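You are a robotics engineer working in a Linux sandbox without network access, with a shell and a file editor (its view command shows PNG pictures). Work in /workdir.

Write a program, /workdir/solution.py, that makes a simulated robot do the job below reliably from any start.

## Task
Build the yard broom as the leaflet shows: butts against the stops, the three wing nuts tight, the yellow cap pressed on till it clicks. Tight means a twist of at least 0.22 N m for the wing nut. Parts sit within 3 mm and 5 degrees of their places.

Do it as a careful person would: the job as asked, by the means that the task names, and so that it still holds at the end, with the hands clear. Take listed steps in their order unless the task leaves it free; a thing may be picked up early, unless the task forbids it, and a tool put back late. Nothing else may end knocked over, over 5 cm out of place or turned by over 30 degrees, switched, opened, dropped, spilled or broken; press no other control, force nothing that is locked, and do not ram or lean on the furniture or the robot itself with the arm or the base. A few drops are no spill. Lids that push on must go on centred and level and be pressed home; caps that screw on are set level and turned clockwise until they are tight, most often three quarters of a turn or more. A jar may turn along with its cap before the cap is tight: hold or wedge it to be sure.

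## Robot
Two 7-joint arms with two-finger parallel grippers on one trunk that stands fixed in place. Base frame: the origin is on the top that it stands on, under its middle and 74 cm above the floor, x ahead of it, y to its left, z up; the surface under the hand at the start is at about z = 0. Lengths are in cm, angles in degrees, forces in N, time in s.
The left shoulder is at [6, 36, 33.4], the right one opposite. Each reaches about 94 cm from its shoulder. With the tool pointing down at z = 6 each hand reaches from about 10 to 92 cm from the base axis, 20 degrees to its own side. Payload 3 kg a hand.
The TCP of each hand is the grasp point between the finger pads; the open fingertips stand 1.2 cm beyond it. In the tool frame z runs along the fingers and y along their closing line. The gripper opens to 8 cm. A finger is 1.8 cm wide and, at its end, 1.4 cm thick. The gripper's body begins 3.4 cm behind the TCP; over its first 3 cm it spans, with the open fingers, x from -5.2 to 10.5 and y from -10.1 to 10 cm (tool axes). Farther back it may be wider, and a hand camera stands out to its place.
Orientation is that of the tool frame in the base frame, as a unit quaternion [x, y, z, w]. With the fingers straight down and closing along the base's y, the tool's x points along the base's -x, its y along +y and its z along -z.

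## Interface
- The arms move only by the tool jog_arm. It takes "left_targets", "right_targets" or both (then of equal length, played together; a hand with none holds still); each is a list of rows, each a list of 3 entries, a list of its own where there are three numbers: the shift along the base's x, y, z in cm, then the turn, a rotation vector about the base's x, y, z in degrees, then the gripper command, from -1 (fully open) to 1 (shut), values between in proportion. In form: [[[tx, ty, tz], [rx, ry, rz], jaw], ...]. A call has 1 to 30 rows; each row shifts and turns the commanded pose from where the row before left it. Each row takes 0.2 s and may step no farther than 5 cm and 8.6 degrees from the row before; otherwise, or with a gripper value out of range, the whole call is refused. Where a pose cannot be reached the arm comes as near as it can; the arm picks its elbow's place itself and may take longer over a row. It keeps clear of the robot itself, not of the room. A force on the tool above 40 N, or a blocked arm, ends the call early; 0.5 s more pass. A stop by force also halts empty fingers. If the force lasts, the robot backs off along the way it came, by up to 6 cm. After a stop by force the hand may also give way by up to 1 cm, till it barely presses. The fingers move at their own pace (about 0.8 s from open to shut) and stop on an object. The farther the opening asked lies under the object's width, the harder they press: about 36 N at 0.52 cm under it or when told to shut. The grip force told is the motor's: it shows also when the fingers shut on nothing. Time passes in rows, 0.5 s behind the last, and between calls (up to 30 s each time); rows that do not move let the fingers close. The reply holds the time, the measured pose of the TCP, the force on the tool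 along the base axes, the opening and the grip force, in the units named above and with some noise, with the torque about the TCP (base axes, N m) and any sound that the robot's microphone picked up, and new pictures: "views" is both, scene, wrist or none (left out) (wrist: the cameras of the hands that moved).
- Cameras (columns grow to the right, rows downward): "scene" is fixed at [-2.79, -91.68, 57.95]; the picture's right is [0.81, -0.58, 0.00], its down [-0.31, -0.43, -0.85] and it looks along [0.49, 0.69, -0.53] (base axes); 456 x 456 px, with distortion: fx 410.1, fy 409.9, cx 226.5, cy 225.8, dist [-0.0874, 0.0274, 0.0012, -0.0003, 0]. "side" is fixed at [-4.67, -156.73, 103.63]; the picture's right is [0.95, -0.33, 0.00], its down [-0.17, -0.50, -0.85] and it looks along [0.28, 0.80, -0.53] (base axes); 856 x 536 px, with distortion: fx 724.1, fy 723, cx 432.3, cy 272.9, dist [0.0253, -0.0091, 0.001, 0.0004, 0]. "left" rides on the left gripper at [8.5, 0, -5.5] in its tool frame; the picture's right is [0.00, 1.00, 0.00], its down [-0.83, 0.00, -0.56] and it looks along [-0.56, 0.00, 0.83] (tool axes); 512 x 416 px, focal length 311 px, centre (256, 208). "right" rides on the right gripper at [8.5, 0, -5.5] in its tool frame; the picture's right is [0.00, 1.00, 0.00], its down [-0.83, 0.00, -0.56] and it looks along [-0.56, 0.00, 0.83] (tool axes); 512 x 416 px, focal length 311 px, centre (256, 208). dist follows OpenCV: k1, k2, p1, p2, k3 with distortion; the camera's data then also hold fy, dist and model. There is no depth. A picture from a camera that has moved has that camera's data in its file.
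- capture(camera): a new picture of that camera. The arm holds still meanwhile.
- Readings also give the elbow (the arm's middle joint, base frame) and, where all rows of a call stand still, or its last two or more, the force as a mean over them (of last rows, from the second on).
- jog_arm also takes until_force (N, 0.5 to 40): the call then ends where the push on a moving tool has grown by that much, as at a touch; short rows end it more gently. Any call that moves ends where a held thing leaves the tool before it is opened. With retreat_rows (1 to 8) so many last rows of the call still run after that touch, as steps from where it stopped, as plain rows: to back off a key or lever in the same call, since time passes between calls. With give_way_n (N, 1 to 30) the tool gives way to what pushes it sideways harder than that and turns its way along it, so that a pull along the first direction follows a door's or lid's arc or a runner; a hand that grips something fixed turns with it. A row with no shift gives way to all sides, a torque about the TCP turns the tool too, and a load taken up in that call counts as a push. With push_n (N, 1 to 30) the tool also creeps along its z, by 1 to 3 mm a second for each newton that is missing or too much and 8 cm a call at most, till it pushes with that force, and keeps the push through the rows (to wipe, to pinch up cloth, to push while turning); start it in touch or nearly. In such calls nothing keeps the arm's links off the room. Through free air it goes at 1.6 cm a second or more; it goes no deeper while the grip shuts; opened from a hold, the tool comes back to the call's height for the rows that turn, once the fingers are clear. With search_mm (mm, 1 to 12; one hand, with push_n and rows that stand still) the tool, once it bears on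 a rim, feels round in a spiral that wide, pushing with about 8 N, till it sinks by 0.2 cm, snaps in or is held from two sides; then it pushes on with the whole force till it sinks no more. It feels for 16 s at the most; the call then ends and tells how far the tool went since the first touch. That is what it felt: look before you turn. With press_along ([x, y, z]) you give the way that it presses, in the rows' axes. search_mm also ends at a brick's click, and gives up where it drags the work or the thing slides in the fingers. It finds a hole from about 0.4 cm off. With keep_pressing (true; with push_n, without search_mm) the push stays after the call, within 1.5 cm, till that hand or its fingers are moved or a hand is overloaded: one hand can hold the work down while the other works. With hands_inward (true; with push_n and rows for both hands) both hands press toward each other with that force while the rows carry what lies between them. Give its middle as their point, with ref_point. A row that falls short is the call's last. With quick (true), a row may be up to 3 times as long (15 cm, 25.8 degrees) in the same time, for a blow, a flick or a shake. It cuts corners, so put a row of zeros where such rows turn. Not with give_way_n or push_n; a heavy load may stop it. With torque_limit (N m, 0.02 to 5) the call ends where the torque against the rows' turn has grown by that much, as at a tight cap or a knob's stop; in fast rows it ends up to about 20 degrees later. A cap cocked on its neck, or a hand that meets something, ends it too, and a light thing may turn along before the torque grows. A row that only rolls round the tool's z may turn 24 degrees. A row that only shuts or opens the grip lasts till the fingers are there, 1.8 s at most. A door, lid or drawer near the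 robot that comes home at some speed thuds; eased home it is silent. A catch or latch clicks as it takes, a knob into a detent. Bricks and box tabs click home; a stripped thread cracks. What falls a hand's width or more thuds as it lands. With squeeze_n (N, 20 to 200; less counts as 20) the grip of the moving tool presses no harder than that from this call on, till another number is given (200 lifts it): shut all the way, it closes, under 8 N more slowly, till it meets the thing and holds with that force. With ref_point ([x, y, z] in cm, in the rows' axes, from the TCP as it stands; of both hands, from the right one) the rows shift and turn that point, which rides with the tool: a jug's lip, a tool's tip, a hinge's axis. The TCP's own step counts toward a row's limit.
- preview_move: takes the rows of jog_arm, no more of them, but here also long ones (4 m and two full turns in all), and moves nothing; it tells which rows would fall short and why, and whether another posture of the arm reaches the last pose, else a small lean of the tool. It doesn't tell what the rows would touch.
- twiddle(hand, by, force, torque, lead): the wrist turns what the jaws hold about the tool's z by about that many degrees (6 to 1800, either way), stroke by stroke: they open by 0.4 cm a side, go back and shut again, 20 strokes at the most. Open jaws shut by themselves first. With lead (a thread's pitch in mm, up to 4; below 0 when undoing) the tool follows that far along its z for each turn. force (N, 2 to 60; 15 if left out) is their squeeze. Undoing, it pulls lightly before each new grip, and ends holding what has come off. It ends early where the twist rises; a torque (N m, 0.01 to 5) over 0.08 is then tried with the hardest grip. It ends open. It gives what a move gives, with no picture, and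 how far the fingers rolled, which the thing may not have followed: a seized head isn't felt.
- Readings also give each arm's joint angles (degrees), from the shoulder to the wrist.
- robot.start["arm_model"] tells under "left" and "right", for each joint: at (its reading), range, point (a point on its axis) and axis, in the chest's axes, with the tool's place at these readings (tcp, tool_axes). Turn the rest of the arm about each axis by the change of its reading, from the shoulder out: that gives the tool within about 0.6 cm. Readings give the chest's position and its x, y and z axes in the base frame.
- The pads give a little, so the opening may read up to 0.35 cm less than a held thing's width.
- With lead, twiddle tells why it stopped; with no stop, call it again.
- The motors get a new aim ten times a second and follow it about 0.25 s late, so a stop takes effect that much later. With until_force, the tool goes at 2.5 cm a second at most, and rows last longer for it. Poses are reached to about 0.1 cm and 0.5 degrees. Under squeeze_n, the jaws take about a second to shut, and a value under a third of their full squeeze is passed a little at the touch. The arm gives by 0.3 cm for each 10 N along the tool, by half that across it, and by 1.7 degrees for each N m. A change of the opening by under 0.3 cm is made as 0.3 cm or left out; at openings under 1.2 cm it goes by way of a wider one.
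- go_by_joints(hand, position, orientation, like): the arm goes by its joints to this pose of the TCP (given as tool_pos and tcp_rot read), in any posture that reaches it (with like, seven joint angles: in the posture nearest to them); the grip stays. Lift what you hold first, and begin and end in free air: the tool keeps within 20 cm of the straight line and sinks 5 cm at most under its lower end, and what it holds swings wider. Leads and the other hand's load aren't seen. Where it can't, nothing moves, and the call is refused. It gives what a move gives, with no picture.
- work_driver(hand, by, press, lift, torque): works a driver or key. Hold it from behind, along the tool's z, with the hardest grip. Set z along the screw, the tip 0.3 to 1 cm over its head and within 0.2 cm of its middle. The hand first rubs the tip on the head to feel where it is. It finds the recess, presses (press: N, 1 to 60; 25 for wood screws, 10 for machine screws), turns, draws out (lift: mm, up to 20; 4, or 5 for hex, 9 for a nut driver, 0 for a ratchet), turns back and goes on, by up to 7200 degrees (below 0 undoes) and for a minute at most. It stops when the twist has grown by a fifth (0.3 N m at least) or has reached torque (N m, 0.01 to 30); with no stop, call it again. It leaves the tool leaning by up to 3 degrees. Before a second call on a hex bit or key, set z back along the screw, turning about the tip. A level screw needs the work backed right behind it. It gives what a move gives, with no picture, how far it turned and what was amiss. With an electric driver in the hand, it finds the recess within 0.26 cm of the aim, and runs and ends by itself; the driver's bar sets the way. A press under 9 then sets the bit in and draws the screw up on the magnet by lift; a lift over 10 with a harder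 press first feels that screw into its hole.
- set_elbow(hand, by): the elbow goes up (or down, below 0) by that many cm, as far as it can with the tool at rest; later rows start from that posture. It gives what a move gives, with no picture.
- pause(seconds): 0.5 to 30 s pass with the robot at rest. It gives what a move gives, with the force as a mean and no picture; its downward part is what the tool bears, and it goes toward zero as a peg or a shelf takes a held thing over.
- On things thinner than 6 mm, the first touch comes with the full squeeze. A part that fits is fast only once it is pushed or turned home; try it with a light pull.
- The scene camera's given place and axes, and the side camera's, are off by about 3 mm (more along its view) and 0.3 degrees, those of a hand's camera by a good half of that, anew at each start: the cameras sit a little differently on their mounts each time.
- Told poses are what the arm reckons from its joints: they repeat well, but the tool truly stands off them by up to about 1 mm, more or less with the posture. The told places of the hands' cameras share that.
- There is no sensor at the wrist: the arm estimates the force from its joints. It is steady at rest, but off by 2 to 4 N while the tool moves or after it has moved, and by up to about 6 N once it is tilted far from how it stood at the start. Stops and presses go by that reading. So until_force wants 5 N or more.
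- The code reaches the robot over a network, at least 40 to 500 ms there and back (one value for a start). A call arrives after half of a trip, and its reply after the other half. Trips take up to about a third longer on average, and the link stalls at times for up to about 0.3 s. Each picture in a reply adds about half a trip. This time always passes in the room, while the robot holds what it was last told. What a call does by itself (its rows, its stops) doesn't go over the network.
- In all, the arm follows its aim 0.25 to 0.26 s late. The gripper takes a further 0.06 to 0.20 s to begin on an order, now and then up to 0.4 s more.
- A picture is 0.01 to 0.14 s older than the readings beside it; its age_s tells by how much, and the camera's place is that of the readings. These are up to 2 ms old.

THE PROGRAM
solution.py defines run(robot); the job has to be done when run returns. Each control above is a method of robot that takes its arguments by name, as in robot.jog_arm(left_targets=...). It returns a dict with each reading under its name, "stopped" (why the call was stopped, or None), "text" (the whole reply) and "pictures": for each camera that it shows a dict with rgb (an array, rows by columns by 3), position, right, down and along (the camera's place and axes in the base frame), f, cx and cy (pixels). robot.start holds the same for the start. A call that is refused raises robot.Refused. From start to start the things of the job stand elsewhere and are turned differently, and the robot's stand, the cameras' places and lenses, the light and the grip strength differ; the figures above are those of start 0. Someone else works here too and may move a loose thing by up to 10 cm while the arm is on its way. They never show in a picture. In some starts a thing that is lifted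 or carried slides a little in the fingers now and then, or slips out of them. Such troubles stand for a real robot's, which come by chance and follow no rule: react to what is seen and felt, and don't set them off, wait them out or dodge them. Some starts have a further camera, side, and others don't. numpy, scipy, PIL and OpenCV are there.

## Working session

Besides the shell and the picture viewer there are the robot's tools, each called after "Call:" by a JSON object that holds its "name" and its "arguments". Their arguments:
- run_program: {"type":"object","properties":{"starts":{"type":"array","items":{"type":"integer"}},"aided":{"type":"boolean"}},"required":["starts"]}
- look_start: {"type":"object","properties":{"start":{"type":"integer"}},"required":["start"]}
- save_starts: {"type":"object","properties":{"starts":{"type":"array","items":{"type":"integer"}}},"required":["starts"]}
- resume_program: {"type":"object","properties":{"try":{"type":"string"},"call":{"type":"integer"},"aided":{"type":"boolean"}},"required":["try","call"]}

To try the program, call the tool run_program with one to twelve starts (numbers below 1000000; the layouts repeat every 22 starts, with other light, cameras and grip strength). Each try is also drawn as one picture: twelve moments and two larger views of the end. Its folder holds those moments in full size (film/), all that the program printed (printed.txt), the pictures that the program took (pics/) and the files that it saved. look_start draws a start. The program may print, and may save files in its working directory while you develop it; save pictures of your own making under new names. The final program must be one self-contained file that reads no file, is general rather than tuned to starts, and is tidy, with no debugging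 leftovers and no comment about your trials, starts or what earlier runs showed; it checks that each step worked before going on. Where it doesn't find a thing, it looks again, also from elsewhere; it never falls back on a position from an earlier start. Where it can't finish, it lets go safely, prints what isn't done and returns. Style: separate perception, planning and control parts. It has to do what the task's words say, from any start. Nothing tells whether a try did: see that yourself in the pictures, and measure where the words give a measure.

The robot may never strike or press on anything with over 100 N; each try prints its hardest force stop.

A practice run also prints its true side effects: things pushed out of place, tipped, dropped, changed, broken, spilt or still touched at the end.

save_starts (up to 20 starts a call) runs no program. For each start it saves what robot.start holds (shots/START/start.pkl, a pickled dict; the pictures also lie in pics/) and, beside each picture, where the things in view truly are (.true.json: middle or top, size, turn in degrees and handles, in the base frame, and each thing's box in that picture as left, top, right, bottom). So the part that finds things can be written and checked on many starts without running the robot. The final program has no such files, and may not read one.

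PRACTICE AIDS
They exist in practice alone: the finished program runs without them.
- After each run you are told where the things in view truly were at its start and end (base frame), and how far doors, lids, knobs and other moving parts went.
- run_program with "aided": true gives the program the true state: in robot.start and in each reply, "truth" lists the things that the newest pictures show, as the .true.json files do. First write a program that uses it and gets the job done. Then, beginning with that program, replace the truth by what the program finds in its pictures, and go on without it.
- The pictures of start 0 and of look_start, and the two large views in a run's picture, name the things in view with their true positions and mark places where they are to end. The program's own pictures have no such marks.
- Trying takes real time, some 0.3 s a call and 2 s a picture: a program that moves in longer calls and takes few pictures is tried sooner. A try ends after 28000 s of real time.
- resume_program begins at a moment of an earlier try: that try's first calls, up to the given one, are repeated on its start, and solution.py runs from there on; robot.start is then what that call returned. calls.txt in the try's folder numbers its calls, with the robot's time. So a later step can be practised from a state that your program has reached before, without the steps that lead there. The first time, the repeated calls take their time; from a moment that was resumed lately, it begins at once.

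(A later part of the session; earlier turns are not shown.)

View /workdir/tmp/m.png

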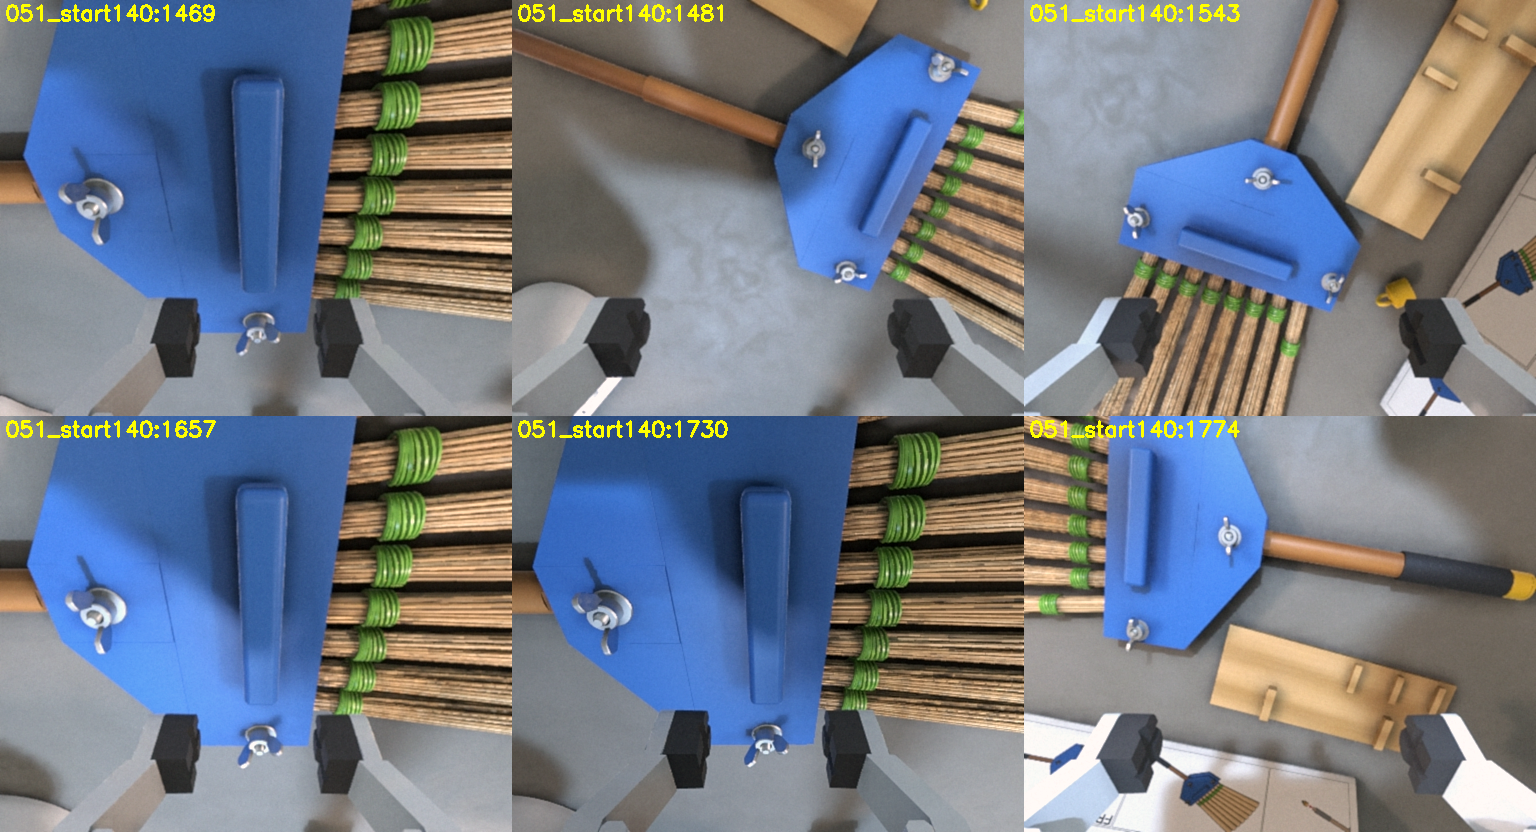

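```bash
cd /workdir && grep -n -i "force on the tool\|overload\|above 40\|blocked" runs/051_start107/log.txt | cut -c1-330; grep -n "TROUBLE\|^NEXT\|^found\|^stock grip" runs/051_start107/log.txt | cut -c1-150 | tail -22; echo; grep -n "TROUBLE\|^stock\|^found\|^NEXT" runs/051_start109/log.txt | cut -c1-130 | head -40; echo; grep -n "TROUBLE\|^site\|^ stock\|^stock" runs/051_start142/log.txt | cut -c1-130 | head -60
```

```text
49:  #54 104.6 go_by_joints R0 [17.58 12.77 11.71] [-29.3 -22.3   0.5] F[ 1.6 -3.  -2.3] Mz-0.01 w8.0 e0 {'hand': 'right', 'position': [18.04, 11.96, 8.97], 'orientation': [0.256, 0.951, 0.047, -0.167], 'like': [67.87994680232379, -25.8, 0.0, 135.2, 0.0, 41.1, 97.97082996844229]} stopped (right hand): the force on the tool passe
581:  #375 614.9 L8 [43.8  11.46  3.64] [-176.6    0.2    0.2] F[-0.8 -0.8  2.5] Mz0.11 w2.55 e3 {'until_force': 6.0} stopped in row 5 (left hand): the force on the tool changed by as much as was asked; the commanded pose now lies on the row's line, as far along as the tool got {'stops so far': '1, the hardest at 42 N', 'stopped
582:  #376 616.2 L5 [43.82 11.47  3.64] [-176.6    0.2    0.2] F[ 0.5 -0.4  2.1] Mz-0.01 w2.55 e3 {'until_force': 6.0} stopped in row 4 (left hand): the force on the tool changed by as much as was asked; the commanded pose now lies on the row's line, as far along as the tool got {'stops so far': '1, the hardest at 42 N', 'stoppe
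710:  #468 767.0 L12 [50.94 11.9   5.76] [-116.1   -0.1    0.2] F[0.  0.  4.5] Mz-0.01 w1.94 e-3 {'until_force': 7.0} stopped in row 7 (left hand): the force on the tool changed by as much as was asked; the commanded pose now lies on the row's line, as far along as the tool got {'stops so far': '1, the hardest at 42 N', 'stopped
711:  #469 768.3 L6 [50.93 11.9   5.74] [-116.1   -0.1    0.2] F[-0.8 -0.7  3.3] Mz-0.04 w1.94 e-3 {'until_force': 7.0} stopped in row 4 (left hand): the force on the tool changed by as much as was asked; the commanded pose now lies on the row's line, as far along as the tool got {'stops so far': '1, the hardest at 42 N', 'stopp
724:  #479 783.3 L12 [50.97 11.9   5.77] [-116.1   -0.     0. ] F[0.7 1.2 3. ] Mz-0.18 w1.94 e-2 {'until_force': 7.0} stopped in row 7 (left hand): the force on the tool changed by as much as was asked; the commanded pose now lies on the row's line, as far along as the tool got {'stops so far': '1, the hardest at 42 N', 'stopped
725:  #480 784.6 L6 [50.96 11.9   5.76] [-116.1   -0.     0. ] F[-0.8  1.5  2.6] Mz-0.1 w1.94 e-2 {'until_force': 7.0} stopped in row 4 (left hand): the force on the tool changed by as much as was asked; the commanded pose now lies on the row's line, as far along as the tool got {'stops so far': '1, the hardest at 42 N', 'stoppe
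756:  #503 821.3 L13 [39.91 19.47  5.79] [-116.7   -0.1    0.3] F[ 0.9 -0.6  2.8] Mz-0.1 w1.94 e3 {'until_force': 7.0} stopped in row 8 (left hand): the force on the tool changed by as much as was asked; the commanded pose now lies on the row's line, as far along as the tool got {'stops so far': '1, the hardest at 42 N', 'stoppe
821:  #558 917.4 L12 [29.65 10.65  5.98] [-2.3 -0.3  0.1] F[ 0.7 -0.6  3.4] Mz0.07 w1.33 e2 {'until_force': 7.0} stopped in row 8 (left hand): the force on the tool changed by as much as was asked; the commanded pose now lies on the row's line, as far along as the tool got {'stops so far': '1, the hardest at 42 N', 'stopped in r
822:  #559 918.6 L5 [29.65 10.66  5.97] [-2.3 -0.3  0.1] F[ 1.6 -1.   2.3] Mz-0.03 w1.33 e2 {'until_force': 7.0} stopped in row 3 (left hand): the force on the tool changed by as much as was asked; the commanded pose now lies on the row's line, as far along as the tool got {'stops so far': '1, the hardest at 42 N', 'stopped in r
834:  #568 930.3 L13 [29.62 10.71  5.95] [-2.3 -0.3 -0. ] F[0.8 0.9 2.8] Mz-0.04 w1.33 e2 {'until_force': 7.0} stopped in row 9 (left hand): the force on the tool changed by as much as was asked; the commanded pose now lies on the row's line, as far along as the tool got {'stops so far': '1, the hardest at 42 N', 'stopped in row
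835:  #569 932.0 L5 [29.59 10.64  5.41] [-2.3 -0.2 -0. ] F[-0.8 -0.3  2.5] Mz-0.02 w1.33 e2 {'until_force': 7.0} stopped in row 5 (left hand): the force on the tool changed by as much as was asked; the commanded pose now lies on the row's line, as far along as the tool got {'stops so far': '1, the hardest at 42 N', 'stopped in r
920:  #645 1082.6 L12 [51.33 11.71  6.02] [17.1 -0.   0. ] F[-0.2  1.   1.7] Mz0.02 w1.33 e-2 {'until_force': 7.0} stopped in row 6 (left hand): the force on the tool changed by as much as was asked; the commanded pose now lies on the row's line, as far along as the tool got {'stops so far': '1, the hardest at 42 N', 'stopped in
921:  #646 1083.9 L5 [51.33 11.71  6.02] [17.1 -0.   0. ] F[-0.3  1.6  1.9] Mz-0.01 w1.33 e-2 {'until_force': 7.0} stopped in row 4 (left hand): the force on the tool changed by as much as was asked; the commanded pose now lies on the row's line, as far along as the tool got {'stops so far': '1, the hardest at 42 N', 'stopped in
933:  #655 1093.7 L12 [51.36 11.75  6.  ] [16.6 -0.1  0.2] F[-0.1 -1.3  3.3] Mz0.08 w1.33 e-2 {'until_force': 7.0} stopped in row 7 (left hand): the force on the tool changed by as much as was asked; the commanded pose now lies on the row's line, as far along as the tool got {'stops so far': '1, the hardest at 42 N', 'stopped in
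934:  #656 1095.0 L5 [51.36 11.75  5.99] [16.6 -0.1  0.2] F[-1.3  1.1  2.2] Mz0.08 w1.33 e-2 {'until_force': 7.0} stopped in row 4 (left hand): the force on the tool changed by as much as was asked; the commanded pose now lies on the row's line, as far along as the tool got {'stops so far': '1, the hardest at 42 N', 'stopped in 
1025:  #739 1257.8 L12 [40.23 19.5   5.52] [19.5 -0.1  0.1] F[ 0.8 -1.8  3.1] Mz-0.08 w1.33 e3 {'until_force': 7.0} stopped in row 12 (left hand): the force on the tool changed by as much as was asked; the commanded pose now lies on the row's line, as far along as the tool got {'stops so far': '1, the hardest at 42 N', 'stopped 
1026:  #740 1259.0 L2 [40.23 19.5   5.52] [19.5 -0.1  0.1] F[ 0.7 -2.   3.6] Mz-0.08 w1.33 e3 {'until_force': 7.0} stopped in row 2 (left hand): the force on the tool changed by as much as was asked; the commanded pose now lies on the row's line, as far along as the tool got {'stops so far': '1, the hardest at 42 N', 'stopped in
1594:  #1282 2264.9 go_by_joints L0 [35.1  41.69  4.75] [94.2 -0.6  9.2] F[-2.3  3.   8.2] Mz-0.12 w4.61 e-7 {'hand': 'left', 'position': [38.06, 42.2, 8.89], 'orientation': [0.729, -0.684, -0.006, -0.006], 'like': [-10.017085057704524, 24.7, 0.0, 163.8, 0.0, 27.0, 83.63135730208366]} stopped (left hand): the force on the tool p
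1645:  #1324 2338.9 L6 [37.29 49.38  1.87] [94.3 -0.1 -0.1] F[0.  0.2 4.7] Mz-0.2 w2.67 e-9 {'until_force': 10} stopped in row 6 (left hand): the force on the tool changed by as much as was asked; the commanded pose now lies on the row's line, as far along as the tool got {'stops so far': '2, the hardest at 49 N', 'stopped in ro
1659:  #1337 2364.2 L28 [37.07 52.38  1.92] [94.9  0.4 -0.3] F[-1.9  1.4  4.6] Mz-0.08 w0.0 e-0 {'until_force': 22} stopped in row 25 (left hand): the force on the tool changed by as much as was asked; the commanded pose now lies on the row's line, as far along as the tool got {'heard': 'snap', 'stops so far': '2, the hardest at
390:NEXT bundle left IN [ 46.03  -9.38   1.78 -90.01   1.     0.  ] [ 39.78  -0.52   2.1  -87.23  -0.     0.  ] (39.01,15.46,1.50 y-87.2 t0.0,0.0)
414:NEXT bundle left IN [ 50.75  -9.39   1.78 -89.88   1.    -0.  ] [ 42.63  -0.33   2.1  -84.86  -0.     0.  ] (41.20,15.60,1.50 y-84.9 t0.0,0.0)
438:NEXT bundle left IN [ 24.06 -10.22   1.78 -89.08   1.    -0.  ] [ 45.48  -0.02   2.1  -82.48  -0.     0.  ] (43.39,15.84,1.50 y-82.5 t0.0,0.0)
462:NEXT bundle left IN [ 60.59  -6.18   1.78 -92.94   1.    -0.  ] [ 48.2    0.37   2.1  -80.4   -0.     0.  ] (45.54,16.14,1.50 y-80.4 t0.0,0.0)
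486:NEXT bundle left aside [ 13.42  -9.1    1.78 -72.2    1.     0.  ] [ 22.01 -10.25   2.08 -87.2   -0.     0.  ] (21.23,5.73,1.48 y-87.2 t0.0,0.0)
502:NEXT bundle left IN [ 22.04 -10.5    1.78 -87.07   1.     0.  ] [ 51.01   0.9    2.1  -78.05  -0.     0.  ] (47.70,16.56,1.50 y-78.0 t0.0,0.0)
550:NEXT clamp bar left IN [ 55.83  37.9    2.76 -89.95  -0.     0.  ] [  43.66   11.49    3.2  -176.56   -0.      0.  ] (40.16,11.28,2.70 y-86.6 t0.0
591:NEXT handle left IN [ 29.5   69.58   1.5  -50.6   -0.     0.  ] [39.35 26.89  1.95 93.45 -0.    0.  ] (40.00,16.11,1.65 y93.4 t0.0,0.0)
626:NEXT cover left IN [53.96 61.39  1.95 89.44 -0.    0.  ] [37.37 10.95  4.75  3.31 -0.    0.  ] (40.04,15.03,2.80 y93.3 t0.0,0.0)
661:NEXT washer left IN [  50.19   35.98    2.79 -180.04   -0.      0.  ] [ 29.7   10.55   4.4  -86.62  -0.     0.  ] (29.70,10.55,3.50 y93.4 t0.0,0.0
687:NEXT washer left IN [50.19 40.98  2.79 -0.04 -0.    0.  ] [  51.02   11.97    4.4  -116.12   -0.      0.  ] (51.02,11.97,3.50 y-116.1 t0.0,0.0)
734:NEXT washer left IN [50.19 45.98  2.79 -0.04 -0.    0.  ] [  39.94   19.22    4.4  -116.61   -0.      0.  ] (39.94,19.22,3.50 y-116.6 t0.0,0.0)
765:NEXT wing nut left aside [66.5  52.09  1.28  4.21 -0.    0.  ] [66.38 52.13  1.28 19.21 -0.    0.  ] (65.15,51.70,0.70 y109.2 t-0.0,90.0)
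783:NEXT wing nut left aside [  66.79   52.33    1.52 -160.86   20.      0.  ] [ 56.38  56.26   2.18  34.14 -48.     0.  ] (56.28,56.19,0.30 y-55.9 t-
804:NEXT wing nut left IN [ 56.49  56.33   1.35 -55.58  -0.     0.  ] [  29.77   10.44    4.85 -116.09   -0.      0.  ] (29.77,10.44,3.50 y-116.1 t0.0
881:NEXT wing nut left aside [ 49.93  29.33   2.37  -6.86 -40.    -0.  ] [69.61 53.83  2.42 23.14 28.    0.  ] (69.69,53.87,0.30 y113.1 t-0.0,22.0)
900:NEXT wing nut left IN [ 69.5   53.84   1.35 -68.17  -0.     0.  ] [ 50.85  11.82   4.85 -56.28  -0.     0.  ] (50.85,11.82,3.50 y123.7 t0.0,0.0)
983:NEXT wing nut left aside [61.12 43.23  1.52 28.13 20.   -0.  ] [ 56.41  56.22   2.18  28.13 -48.    -0.  ] (56.30,56.16,0.30 y-61.9 t-0.0,22.0)
1007:NEXT wing nut left IN [ 56.43  56.17   1.35 -62.87  -0.     0.  ] [  40.59   19.38    4.85 -118.19   -0.      0.  ] (40.59,19.38,3.50 y-118.2 t0.
1530:NEXT grip right aside [ 12.37  11.95   1.57 147.2   -0.     0.  ] [21.98  5.5   1.65 87.2  -0.    0.  ] (22.27,11.49,1.55 y-92.8 t0.0,0.0)
1550:NEXT grip left IN [ 22.73   5.48   1.57 -92.64  -0.     0.  ] [37.92 42.99  1.75 94.3  -0.    0.  ] (38.37,37.01,1.65 y94.3 t0.0,0.0)
1607:NEXT cap left IN [  58.62   14.72    1.55 -130.09   -0.      0.  ] [37.25 49.43  1.8  94.42 -0.    0.  ] (37.35,48.13,1.65 y94.4 t0.0,0.0)

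46:stock washer (52.16,38.13,1.90 y-5.5 t0.0,0.0)
161:NEXT grip left aside [ 28.08  33.06   9.   -15.   -55.    -0.  ] [68.64 59.1   2.54 15.   28.   -0.  ] (77.27,61.41,1.44 y-165
221:TROUBLE a grip is not to be found
290:TROUBLE a grip is not to be found
354:TROUBLE a grip is not to be found
419:TROUBLE a grip is not to be found
547:TROUBLE a grip is not to be found
611:TROUBLE a grip is not to be found
675:TROUBLE a grip is not to be found
739:TROUBLE a grip is not to be found
803:TROUBLE a grip is not to be found
837:found grip (66.78,59.60,1.47 y14.2 t0.0,0.0)
838:NEXT handle right aside [38.05 16.47  1.49  0.66 -0.    0.  ] [ 67.46 -12.07   1.58 -74.34  -0.     0.  ] (63.14,3.33,1.28 y-7
857:NEXT cap right aside [ 34.69  23.36   1.55 191.34  -0.     0.  ] [ 26.83   6.41   1.63 206.34  -0.     0.  ] (27.99,6.99,1.48 
875:NEXT wing nut right aside [ 40.52  35.91   1.52 120.33  20.     0.  ] [ 24.23  14.4    2.18  60.33 -48.     0.  ] (24.17,14.29
894:NEXT shell left IN [  40.18   54.64    1.92 -171.19   -0.      0.  ] [ 41.68  18.28   1.92 -82.    -0.     0.  ] (42.00,16.00,
915:NEXT bundle left aside [ 29.92 -13.87   1.78 -84.84   1.     0.02] [ 42.02  49.75   2.08 -84.84  -0.     0.  ] (40.58,65.69,1.
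932:NEXT bundle left IN [ 36.66  -9.57   1.79 -89.67   1.     0.01] [ 34.39  -0.95   2.11 -90.16  -0.     0.  ] (34.44,15.05,1.51 
958:NEXT bundle left IN [ 41.32  -9.48   1.78 -89.83   1.     0.01] [ 37.19  -0.9    2.1  -87.87  -0.     0.  ] (36.59,15.09,1.50 
982:NEXT bundle left IN [ 46.11  -9.54   1.78 -89.78   1.     0.01] [ 40.06  -0.73   2.1  -85.51  -0.     0.  ] (38.80,15.22,1.50 
1006:NEXT bundle left IN [ 50.78  -9.55   1.78 -90.4    1.     0.01] [ 42.9   -0.45   2.1  -83.12  -0.     0.  ] (40.99,15.44,1.50
1030:NEXT bundle left IN [ 58.6   -2.72   1.77 -88.35   1.    -0.03] [ 45.75  -0.06   2.1  -80.76  -0.     0.  ] (43.18,15.73,1.50
1054:NEXT bundle left IN [ 20.87  -6.91   1.78 -87.98   1.    -0.02] [ 48.58   0.45   2.1  -78.39  -0.     0.  ] (45.36,16.12,1.50
1078:NEXT bundle left IN [ 42.05  49.61   1.78 -85.52   1.     0.  ] [ 51.4    1.09   2.1  -75.93  -0.     0.  ] (47.51,16.61,1.50
1103:NEXT bundle right aside [14.94  6.76  1.63 84.4  -1.   -0.  ] [18.65 -1.86  2.08 99.4  -0.    0.  ] (17.43,5.54,1.48 y-80.6 t
1122:NEXT bundle left IN [ 19.96 -10.11   1.78 -80.95   1.     0.  ] [ 54.16   1.86   2.1  -73.56  -0.     0.  ] (49.63,17.20,1.50
1174:NEXT clamp bar left IN [57.34 32.5   2.78 84.73  0.02 -0.01] [38.93 10.88  3.2   7.65 -0.    0.  ] (42.40,11.35,2.70 y97.6 t0
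1219:NEXT handle right IN [ 66.33  -7.03   1.5  -74.83  -0.     0.  ] [40.43 27.    1.95 98.04 -0.    0.  ] (41.94,16.30,1.65 y98.
1273:NEXT cover left IN [55.99 63.36  1.96 94.01 -0.    0.  ] [  45.19   11.61    4.75 -172.46   -0.      0.  ] (41.80,15.11,2.80 
1312:NEXT washer left IN [52.16 38.13  2.8  -5.47 -0.    0.  ] [  32.12    9.81    4.4  -111.84   -0.      0.  ] (32.12,9.81,3.50 
1342:NEXT washer left IN [52.64 43.11  2.8  -5.47 -0.    0.  ] [  53.12   13.02    4.4  -111.58   -0.      0.  ] (53.12,13.02,3.50
1372:NEXT washer left IN [53.11 48.08  2.8  -5.47 -0.    0.  ] [  41.53   19.33    4.4  -112.02   -0.      0.  ] (41.53,19.33,3.50
1399:NEXT wing nut left IN [  47.67   24.58    2.15 -107.13   -0.      0.  ] [ 32.07   9.84   4.85 -81.73  -0.     0.  ] (32.07,9.
1408:TROUBLE the fingers missed the wing nut
1447:found wing nut (47.70,24.58,0.80 y74.1 t0.0,0.0)
1448:NEXT wing nut right IN [ 24.3   14.46   1.35 148.77  -0.     0.  ] [32.07  9.84  4.85 68.27 -0.    0.  ] (32.07,9.84,3.50 y-1
1517:NEXT wing nut left IN [  47.7    24.58    2.15 -105.92   -0.      0.  ] [ 52.88  12.72   4.85 -82.12  -0.     0.  ] (52.88,12
1528:TROUBLE the fingers missed the wing nut
1569:found wing nut (47.74,24.58,0.80 y74.0 t0.0,0.0)
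1570:NEXT wing nut left IN [47.74 24.58  2.15 73.99 -0.    0.  ] [  52.88   12.72    4.85 -112.12   -0.      0.  ] (52.88,12.72,3.

52:stock washer (42.01,15.08,1.88 y1.4 t0.0,0.0)
53: stock washer (41.88,20.08,1.88 y1.4 t0.0,0.0)
54: stock washer (41.76,25.08,1.88 y1.4 t0.0,0.0)
55: stock shell (25.17,13.03,-0.00 y35.5 t0.0,0.0)
56: stock bundle (55.53,-13.50,0.89 y-90.1 t1.0,0.0)
57: stock bundle (31.51,-13.53,0.90 y-89.8 t1.0,-0.0)
58: stock bundle (50.73,-13.44,0.90 y-90.2 t1.0,0.0)
59: stock bundle (26.71,-13.48,0.90 y-89.8 t1.0,-0.0)
60: stock bundle (36.37,-13.51,0.90 y-90.1 t1.0,0.0)
61: stock bundle (41.13,-13.45,0.90 y-89.9 t1.0,-0.0)
62: stock bundle (45.94,-13.45,0.90 y-90.2 t1.0,0.0)
63: stock bundle (21.75,-13.43,0.90 y-93.0 t1.0,-0.0)
64: stock clamp bar (47.69,13.73,2.30 y1.6 t0.0,0.0)
65: stock handle (23.23,-4.01,1.21 y-1.2 t0.0,0.0)
66: stock cover (60.05,44.15,0.01 y23.6 t0.0,0.0)
67: stock grip (60.90,-29.33,0.00 y0.0 t90.0,0.0)
68: stock cap (29.07,-8.76,1.40 y-136.2 t0.0,0.0)
69: stock wing nut (42.34,6.16,0.78 y-177.7 t0.0,0.0)
70: stock wing nut (60.71,5.46,0.70 y-21.7 t-0.0,90.0)
71: stock wing nut (43.42,11.45,1.48 y1.3 t-0.0,90.0)
72: stock robot (6.00,35.99,0.00 y0.0 t0.0,0.0)
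73: stock robot (6.00,-36.01,0.00 y0.0 t0.0,0.0)
74: stock pole (0.00,0.00,0.00 y0.0 t0.0,0.0)
75: stock wall (87.50,0.00,0.00 y0.0 t0.0,0.0)
76: stock tray (44.74,13.65,-0.02 y1.4 t0.0,0.0)
77: stock leaflet (64.84,-1.39,-0.00 y1.2 t58.0,0.0)
78: stock wall (0.00,63.44,0.00 y90.0 t0.0,0.0)
79: stock other work (-0.00,-51.96,-0.00 y0.0 t0.0,0.0)
112:site (43.00,-17.00,0.00 y-34.0 t0.0,0.0) 6.4 the grip cannot be moved
113:site (34.00,-5.00,0.00 y88.0 t0.0,0.0) 12.6 there is no room for both arms
114:site (36.00,-8.00,0.00 y92.0 t0.0,0.0) 16.6 there is no room for both arms
115:site (38.00,-12.00,0.00 y96.0 t0.0,0.0) 22.9 there is no room for both arms
116:TROUBLE there is no room to build the broom
181:stock washer (41.98,15.11,1.89 y1.3 t0.0,0.0)
182: stock washer (41.87,20.11,1.89 y1.3 t0.0,0.0)
183: stock washer (41.76,25.11,1.89 y1.3 t0.0,0.0)
184: stock shell (25.16,13.09,0.00 y35.4 t0.0,0.0)
185: stock bundle (46.00,-13.80,0.90 y-90.4 t1.0,0.0)
186: stock bundle (41.11,-13.76,0.90 y-90.1 t1.0,0.0)
187: stock bundle (31.50,-13.79,0.90 y-89.9 t1.0,-0.0)
188: stock bundle (36.29,-13.75,0.91 y-90.0 t1.0,-0.0)
189: stock bundle (26.72,-13.79,0.90 y-89.9 t1.0,-0.0)
190: stock bundle (50.90,-13.77,0.91 y-90.6 t1.0,0.0)
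191: stock bundle (21.70,-13.72,0.91 y-92.7 t1.0,-0.0)
192: stock bundle (55.71,-13.77,0.91 y-90.6 t1.0,0.0)
193: stock clamp bar (47.70,13.77,2.26 y1.3 t0.0,0.0)
194: stock handle (23.44,-4.22,1.20 y-0.9 t0.0,0.0)
195: stock cover (60.08,44.09,0.00 y23.4 t0.0,0.0)
196: stock grip (61.07,-29.20,-0.00 y0.0 t90.0,0.0)
197: stock cap (29.19,-9.00,1.40 y-133.0 t0.0,0.0)
198: stock wing nut (42.36,6.20,0.79 y-178.6 t0.0,0.0)
199: stock wing nut (60.88,5.40,0.70 y-26.1 t-0.0,90.0)
200: stock wing nut (43.49,11.48,1.49 y0.6 t-0.0,90.0)
201: stock robot (6.00,35.99,0.00 y0.0 t0.0,0.0)
202: stock robot (6.00,-36.01,0.00 y0.0 t0.0,0.0)
203: stock pole (0.00,0.00,0.00 y0.0 t0.0,0.0)
204: stock wall (87.50,0.00,0.00 y0.0 t0.0,0.0)
205: stock tray (44.72,13.67,-0.01 y1.3 t0.0,0.0)
206: stock leaflet (64.89,-1.12,0.00 y1.2 t58.0,0.0)
207: stock wall (0.00,62.30,0.00 y90.0 t0.0,0.0)
```

```bash
cd /workdir && grep -n "def straddling" -A22 src/p40*.py; grep -n "def way_back" -A22 src/p40*.py; grep -n "def find_grips" -A40 src/p30*.py; grep -n "MOST_MOVES\b.*=\|MOST_TROUBLES.*=" src/*.py
```

```text
584:    def straddling(self):
585-        """The arm and the grasp whose fingers stand either side of the handle. It leans back to leave room at the head."""
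586-        arm, handle = self.team()[0], self.one(HANDLE)
587-        opening = 2 * SPIGOT_RADIUS + 1.1
588-        for (yaw, pitch), x in itertools.product(((180, 22), (0, -25), (180, 12), (180, 0), (0, 0)), (30, 27, 24)):
589-            tool = tool_pose((x, 0, lowest_corner(pitch) - 0.65), yaw, pitch)
590-            if self.allows(arm, handle.pose @ tool, opening, self.obstacles(handle)):
591-                return arm, Grasp(tool, 2 * SPIGOT_RADIUS, opening)
592-        return self.steadying(HANDLE)
593-
594-    def way_back(self, slack):
595-        """A slide by the cover's knob to where the broom was to be built, if it is this far off and that place is free."""
596-        ends, cover, fixed = np.outer((-30, 35), EX), self.one(COVER), Obstacles(self.fixtures)
597-        if (not cover.seat or np.linalg.norm(self.site(ends) - self.planned(ends), axis=1).max() < slack
598-                or self.in_the_way(moved(self.planned, balls(HEAD_ROOM.solids + FAN_ROOM.solids + LANE_ROOM.solids)), 0.0)):
599-            return None
600-        target = self.planned @ cover.seat
601-        picks = self.picks(cover, cover.pose, without=[thing for thing in self.parts if thing.seat])
602-        ways = [Transfer(cover, arm, grasp, target) for arm, grasp in picks
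603-                if self.allows(arm, target @ grasp.tool, grasp.opening, fixed)]
604-        return min(ways, key=lambda way: way.grasp.cost, default=None)
605-
606-    def swing_handle(self, angle):
594:    def way_back(self, slack):
595-        """A slide by the cover's knob to where the broom was to be built, if it is this far off and that place is free."""
596-        ends, cover, fixed = np.outer((-30, 35), EX), self.one(COVER), Obstacles(self.fixtures)
597-        if (not cover.seat or np.linalg.norm(self.site(ends) - self.planned(ends), axis=1).max() < slack
598-                or self.in_the_way(moved(self.planned, balls(HEAD_ROOM.solids + FAN_ROOM.solids + LANE_ROOM.solids)), 0.0)):
599-            return None
600-        target = self.planned @ cover.seat
601-        picks = self.picks(cover, cover.pose, without=[thing for thing in self.parts if thing.seat])
602-        ways = [Transfer(cover, arm, grasp, target) for arm, grasp in picks
603-                if self.allows(arm, target @ grasp.tool, grasp.opening, fixed)]
604-        return min(ways, key=lambda way: way.grasp.cost, default=None)
605-
606-    def swing_handle(self, angle):
607-        """The handle, with all that is on it, has been seen at this angle to the head."""
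608-        swung = Pose.flat(*STUDS[2], angle) @ Pose(-STUDS[2])
609-        for thing in self.fitted(HANDLE) + self.fitted(GRIP) + self.fitted(CAP):
610-            self.correct(thing, self.site @ swung @ thing.kind.seats[0])
611-
612-    def seat_at(self, kind, pose):
613-        """The free seat, if any, into which a thing at this pose has fallen when its turn had come."""
614-        earlier = STEPS[:[step[0] for step in STEPS].index(kind)]
615-        if kind is SHELL or any(self.loose(step[0]) for step in earlier):
616-            return None
236:def find_grips(views):
237-    """A standing grip is dark at every height over one spot; a lying one is a dark strip."""
238-    layers, fits = [TopView(views, z) for z in (GRIP_RADIUS, 4.0, 6.5, 9.5)], []
239-    top, dark = layers[0], np.min([layer.mean(darkness) for layer in layers], axis=0)
240-    guesses = [standing(top.points[cell] * (1, 1, 0))
241-               for cell in top.peaks(cv2.blur(dark, (5, 5)) - cv2.blur(dark, (17, 17)), 0.2, 3.0, 8)]
242-    for colour in ("black", "dusky"):
243-        guesses += [guess @ Pose(-GRIP_LENGTH / 2 * EX) for guess in
244-                    top.matches([(colour, rectangle(5.3, 1.2), rectangle(7.0, 3.0))], range(0, 180, 4), 0.45, 6)[:6]]
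245-    for guess in guesses:
246-        guess, = search_pose(grip_shape, [guess], views, level_shifts(1.2, 0.2), 2.0)
247-        fits.append(fit_pose(grip_shape, guess, views, (0.02, 1, 1, 0, 0, 0)) if is_upright(guess, 0)
248-                    else fit_lying(grip_shape, guess, views, GRIP_LENGTH / 2 * EX))
249-    return good([fit._replace(share=0.55 * fit.share + 0.25 * fit.ends + 0.3 * min(grip_contrast(fit.pose, views), 0.7))
250-                 for fit in fits], 0.6)
251-
252-
253-def cap_overlap(pose, views):
254-    """How well a cap's body is filled with yellow, less the yellow that even its loop leaves out."""
255-    body = np.vstack([arc(x * EX, CAP_RADIUS, 16, "", e1=EY, e2=EZ).points for x in (0, CAP_BODY)])
256-    loop = np.vstack([arc(3.3 * EX, 1.0, 12, "", e2=across).points for across in (EY, EZ)])
257-    scores = []
258-    for view in views:
259-        if view.shows(view.project(pose(body))).all():
260-            inside, allowed, near = (view.outline(pose(points)) for points in (body, loop, body * 3 - (2.3, 0, 0)))
261-            yellow = view.mask("yellow")
262-            filled, stray = np.count_nonzero(yellow & inside), np.count_nonzero(yellow & near & ~(inside | allowed))
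263-            scores.append((filled - stray) / inside.sum())
264-    return np.mean(scores) if scores else 0.0
265-
266-
267-def find_caps(views):
268-    top, fits = TopView(views, CAP_RADIUS, 0.25), []
269-    for cell in top.peaks(cv2.blur(top.evidence("yellow"), (9, 9)), 0.3, 5.0, 4):
270-        middle = top.points[cell]
271-        tries = [fit_pose(cap_shape, standing(middle * (1, 1, 0)), views, (0.02, 0.5, 0.5, 0, 0, 0))]
272-        tries += [fit_pose(cap_shape, Pose(middle, turn(yaw * EZ)) @ Pose(-1.4 * EX), views, (0.5, 0.5, 0.02, 0, 0, 15))
273-                  for yaw in range(0, 360, 30)]
274-        fits.append(max(tries, key=lambda fit: fit.share + 3 * cap_overlap(fit.pose, views)))
275-    return good(fits, 0.5)[:1]
276-
src/p40_plan.py:29:MOST_MOVES, MOST_TROUBLES = 60, 10
```

```bash
cd /workdir && sed -n '40,62p;1588,1600p' runs/051_start107/log.txt | cut -c1-420; grep -n "def squared" -A14 src/p40*.py; grep -h "go_by_joints" runs/0[45]*/log.txt | grep -c . ; grep -H "go_by_joints.*stopped (" runs/0[45]*/log.txt | cut -c1-330
```

```text
  #43 74.6 R1 [16.58 14.19  8.93] [ 50.1 -20.2  -0.1] F[ 1.  -3.  -4.2] Mz0.12 w8.0 e-1 {'views': 'wrist'}  
speck [7.58 9.4  1.  ] [('(8.83,10.80,0.00 y160.0 t0.0,0.0)', np.float64(0.32))]
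  #45 82.2 R26 [ 26.67 -60.53  42.02] [-50.2  -0.    0.1] F[ 0.8 -1.8 -1.4] Mz0.01 w8.0 e-26   
  #46 84.9 go_by_joints R0 [ 26.62 -60.53  42.05] [-50.3  -0.1  -0. ] F[ 1.  -0.6 -1.6] Mz0.04 w8.0 e-8 {'hand': 'right', 'position': [26.67, -60.53, 42.02], 'orientation': [0.424, 0.906, 0.001, 0.0], 'like': [-50.078213165655164, -65.8, 0.0, 141.5, 0.0, 96.1, 0.08010086290985186]}  
  #48 88.3 L13 [53.95 32.72  8.94] [ 30. -20.   0.] F[-1.6 -0.8  0.6] Mz-0.03 w8.0 e-1   
  #49 89.1 L1 [53.95 32.73  8.94] [ 30. -20.   0.] F[-1.5 -1.   0.6] Mz-0.05 w8.0 e-1 {'views': 'wrist'}  
speck [48.68 29.5   1.  ] [('(48.01,29.56,1.49 y83.1 t-0.0,90.0)', np.float64(0.78)), ('(48.03,29.41,0.70 y87.2 t-0.0,90.0)', np.float64(0.64))]
  #51 94.7 L13 [26.58 60.63 42.03] [50.2  0.3 -0.2] F[ 0.9 -3.   1.2] Mz-0.16 w8.0 e11   
  #53 100.0 R22 [18.04 11.96  8.97] [-30.1 -20.    0.2] F[ 0.7 -2.2 -2.4] Mz0.05 w8.0 e12   
  #54 104.6 go_by_joints R0 [17.58 12.77 11.71] [-29.3 -22.3   0.5] F[ 1.6 -3.  -2.3] Mz-0.01 w8.0 e0 {'hand': 'right', 'position': [18.04, 11.96, 8.97], 'orientation': [0.256, 0.951, 0.047, -0.167], 'like': [67.87994680232379, -25.8, 0.0, 135.2, 0.0, 41.1, 97.97082996844229]} stopped (right hand): the force on the tool passed its limit at 42 N (the readings are from after the stop); the commanded pose is now the mea
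  #55 105.3 R1 [17.59 12.79 11.74] [-29.3 -22.3   0.9] F[ 1.7 -3.2 -2.7] Mz0.01 w8.0 e0 {'views': 'wrist'}  {'stops so far': '1, the hardest at 42 N'}
speck [ 7.58 15.1   1.  ] [('(6.44,14.53,0.70 y92.1 t-0.0,90.0)', np.float64(0.31))]
  #57 111.7 R21 [ 26.51 -60.45  41.96] [-50.1  -0.    0.4] F[ 1.3 -2.6 -1.5] Mz0.04 w8.0 e-26   {'stops so far': '1, the hardest at 42 N'}
  #58 113.7 go_by_joints R0 [ 26.52 -60.43  41.93] [-50.1  -0.    0.4] F[ 0.4 -1.1 -0.4] Mz0.01 w8.0 e-8 {'hand': 'right', 'position': [26.51, -60.45, 41.96], 'orientation': [0.423, 0.906, 0.003, 0.001], 'like': [-50.39740401250755, -65.7, 0.0, 141.9, 0.0, 95.6, -0.3429771432506783]}  {'stops so far': '1, the hardest at 42 N'}
  #60 116.9 L13 [63.62 49.49  8.89] [ 70.3 -19.9   0.2] F[-1.7 -1.1  1.1] Mz-0.01 w8.0 e-3   {'stops so far': '1, the hardest at 42 N'}
  #61 117.7 L1 [63.62 49.49  8.93] [ 70.3 -19.8   0.1] F[-0.8 -1.2  2.5] Mz-0.08 w8.0 e-3 {'views': 'wrist'}  {'stops so far': '1, the hardest at 42 N'}
speck [61.58 43.6   1.  ] [('(62.61,44.03,0.70 y-61.9 t-0.0,90.0)', np.float64(0.82))]
stock washer (50.19,35.98,1.89 y-0.0 t0.0,0.0)
 stock washer (50.19,40.98,1.89 y-0.0 t0.0,0.0)
 stock washer (50.19,45.98,1.89 y-0.0 t0.0,0.0)
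 stock shell (30.94,40.85,0.02 y-103.4 t0.0,0.0)
 stock bundle (50.72,6.60,0.90 y-89.9 t1.0,-0.0)
 stock bundle (31.78,5.73,0.90 y-90.8 t1.0,0.0)
started 0 1.230550068617756 [31.77 -0.01 -0.09] [-1.   0.4  4.4]
  #1277 2258.1 L28 [37.98 43.43  1.8 ] [93.8  1.2 -0.1] F[-0.4  4.7  3.2] Mz-0.18 w2.93 e-20 {'until_force': 10}  {'stops so far': '1, the hardest at 42 N'}
  #1278 2260.1 L7 [37.91 42.81  1.87] [94.1  1.5  0. ] F[-0.9 15.7  2. ] Mz-0.19 w2.93 e-20 {'until_force': 20}  {'stops so far': '1, the hardest at 42 N'}
pushed -0.5807046241208726 [-0.9 15.7  2. ] None
  #1279 2261.2 L1 [38.07 42.24  1.86] [93.6  1.  -0. ] F[ 0.3 -0.2  2.6] Mz-0.16 w4.61 e-19   {'stops so far': '1, the hardest at 42 N'}
  #1280 2262.6 L4 [38.06 42.2   8.89] [93.6  1.  -0. ] F[ 0.5 -0.6  2.1] Mz-0.22 w4.61 e-15   {'stops so far': '1, the hardest at 42 N'}
  #1282 2264.9 go_by_joints L0 [35.1  41.69  4.75] [94.2 -0.6  9.2] F[-2.3  3.   8.2] Mz-0.12 w4.61 e-7 {'hand': 'left', 'position': [38.06, 42.2, 8.89], 'orientation': [0.729, -0.684, -0.006, -0.006], 'like': [-10.017085057704524, 24.7, 0.0, 163.8, 0.0, 27.0, 83.63135730208366]} stopped (left hand): the force on the tool passed its limit at 49 N (the readings are from after the stop); the commanded pose is now the m
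  #1283 2267.6 L9 [41.33 50.22 13.87] [ 53.3 -20.3   0.6] F[ 0.7 -0.7  6.1] Mz-0.17 w8.0 e15   {'stops so far': '2, the hardest at 49 N'}
  #1284 2271.1 go_by_joints L0 [41.37 50.25 13.85] [ 53.2 -20.4   0.5] F[-0.9  0.1  5.2] Mz0.05 w8.0 e-1 {'hand': 'left', 'position': [41.33, 50.22, 13.87], 'orientation': [-0.441, 0.88, -0.075, -0.16], 'like': [-26.309939630673902, -27.4, 0.0, 146.2, 0.0, 53.0, 27.024294187107934]}  {'stops so far': '2, the hardest at 49 N'}
  #1285 2271.8 L1 [41.37 50.26 13.87] [ 53.1 -20.4   0.7] F[-0.9  0.   5. ] Mz0.05 w8.0 e-1 {'views': 'wrist'}  {'stops so far': '2, the hardest at 49 N'}
spigot (37.52,50.13,1.83 y93.8 t0.3,0.0) -> (37.22,49.80,1.82 y94.4 t0.3,-0.0) 0.98 1.0 in head (0.77,0.01,1.65 y-0.0 t0.3,-0.0)
to go grip [0.03 0.   0.  ]
  #1286 2272.7 L1 [41.37 50.26 13.87] [ 53.1 -20.4   0.7] F[-1.   0.1  5. ] Mz0.05 w8.0 e-1   {'stops so far': '2, the hardest at 49 N'}
262:    def squared(self, stance, joints):
263-        """Joint angles near these that put the elbow in the upright plane through shoulder and hand."""
264-        outward = heading(self.posture(stance)[1][0])
265-        return [-self.sense * outward, joints[1], 0.0, joints[3], 0.0, joints[5], self.sense * (stance[3] - outward)]
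266-
267-
268-def lowest_corner(pitch):
269-    """How far the lower corner of a fingertip lies under the TCP."""
270-    return FINGERTIP * np.cos(np.radians(pitch)) + 0.9 * abs(np.sin(np.radians(pitch)))
271-
272-
273-def leaning(x, tips, pitches, width, opening, cost, exact=False, peek=0.0):
274-    """Grasps across a thing's x axis, the fingertips at the height tips; they lean where an upright hand has no room."""
275-    return [Grasp(tool_pose((x, 0, tips + lowest_corner(pitch)), yaw, pitch), width, opening, cost + abs(pitch) / 10,
276-                  exact, peek, pitch) for pitch in pitches for yaw in (0, 180)]
7526
runs/040_start42/log.txt:  #673 1235.7 go_by_joints L0 [60.32 42.26  6.02] [ 81.9 -21.3   3.7] F[-0.5  0.6  0.3] Mz-0.13 w8.01 e-9 {'hand': 'left', 'position': [62.24, 41.65, 8.89], 'orientation': [-0.629, 0.758, -0.111, -0.134], 'like': [-12.163794091372248, 37.2, 0.0, 114.7, 0.0, 57.9, 67.21220689993184]} stopped (left hand): 
runs/044_start85/log.txt:  #41 85.2 go_by_joints R0 [12.37 11.72  7.54] [ 29.9 -21.6  -1.8] F[ 1.   1.  -1.7] Mz-0.02 w8.0 e-13 {'hand': 'right', 'position': [12.78, 12.56, 8.94], 'orientation': [-0.255, 0.951, -0.044, -0.168], 'like': [76.03569168310713, 35.9, 0.0, 128.9, 0.0, 45.6, 45.993988017611514]} stopped (right hand): th
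runs/049_start123/log.txt:  #507 851.2 go_by_joints L0 [57.15 61.    7.99] [ 17.9 -47.9   0.2] F[-0.5 -2.9  0.1] Mz-0.45 w0.0 e-2 {'hand': 'left', 'position': [57.12, 60.96, 7.95], 'orientation': [-0.14, 0.903, -0.061, -0.402], 'like': [-24.1300692755066, 63.6, 0.0, 71.2, 0.0, 104.1, -6.413128796729072]} stopped (left hand): the
runs/051_start107/log.txt:  #54 104.6 go_by_joints R0 [17.58 12.77 11.71] [-29.3 -22.3   0.5] F[ 1.6 -3.  -2.3] Mz-0.01 w8.0 e0 {'hand': 'right', 'position': [18.04, 11.96, 8.97], 'orientation': [0.256, 0.951, 0.047, -0.167], 'like': [67.87994680232379, -25.8, 0.0, 135.2, 0.0, 41.1, 97.97082996844229]} stopped (right hand): the 
runs/051_start107/log.txt:  #1282 2264.9 go_by_joints L0 [35.1  41.69  4.75] [94.2 -0.6  9.2] F[-2.3  3.   8.2] Mz-0.12 w4.61 e-7 {'hand': 'left', 'position': [38.06, 42.2, 8.89], 'orientation': [0.729, -0.684, -0.006, -0.006], 'like': [-10.017085057704524, 24.7, 0.0, 163.8, 0.0, 27.0, 83.63135730208366]} stopped (left hand): th
```

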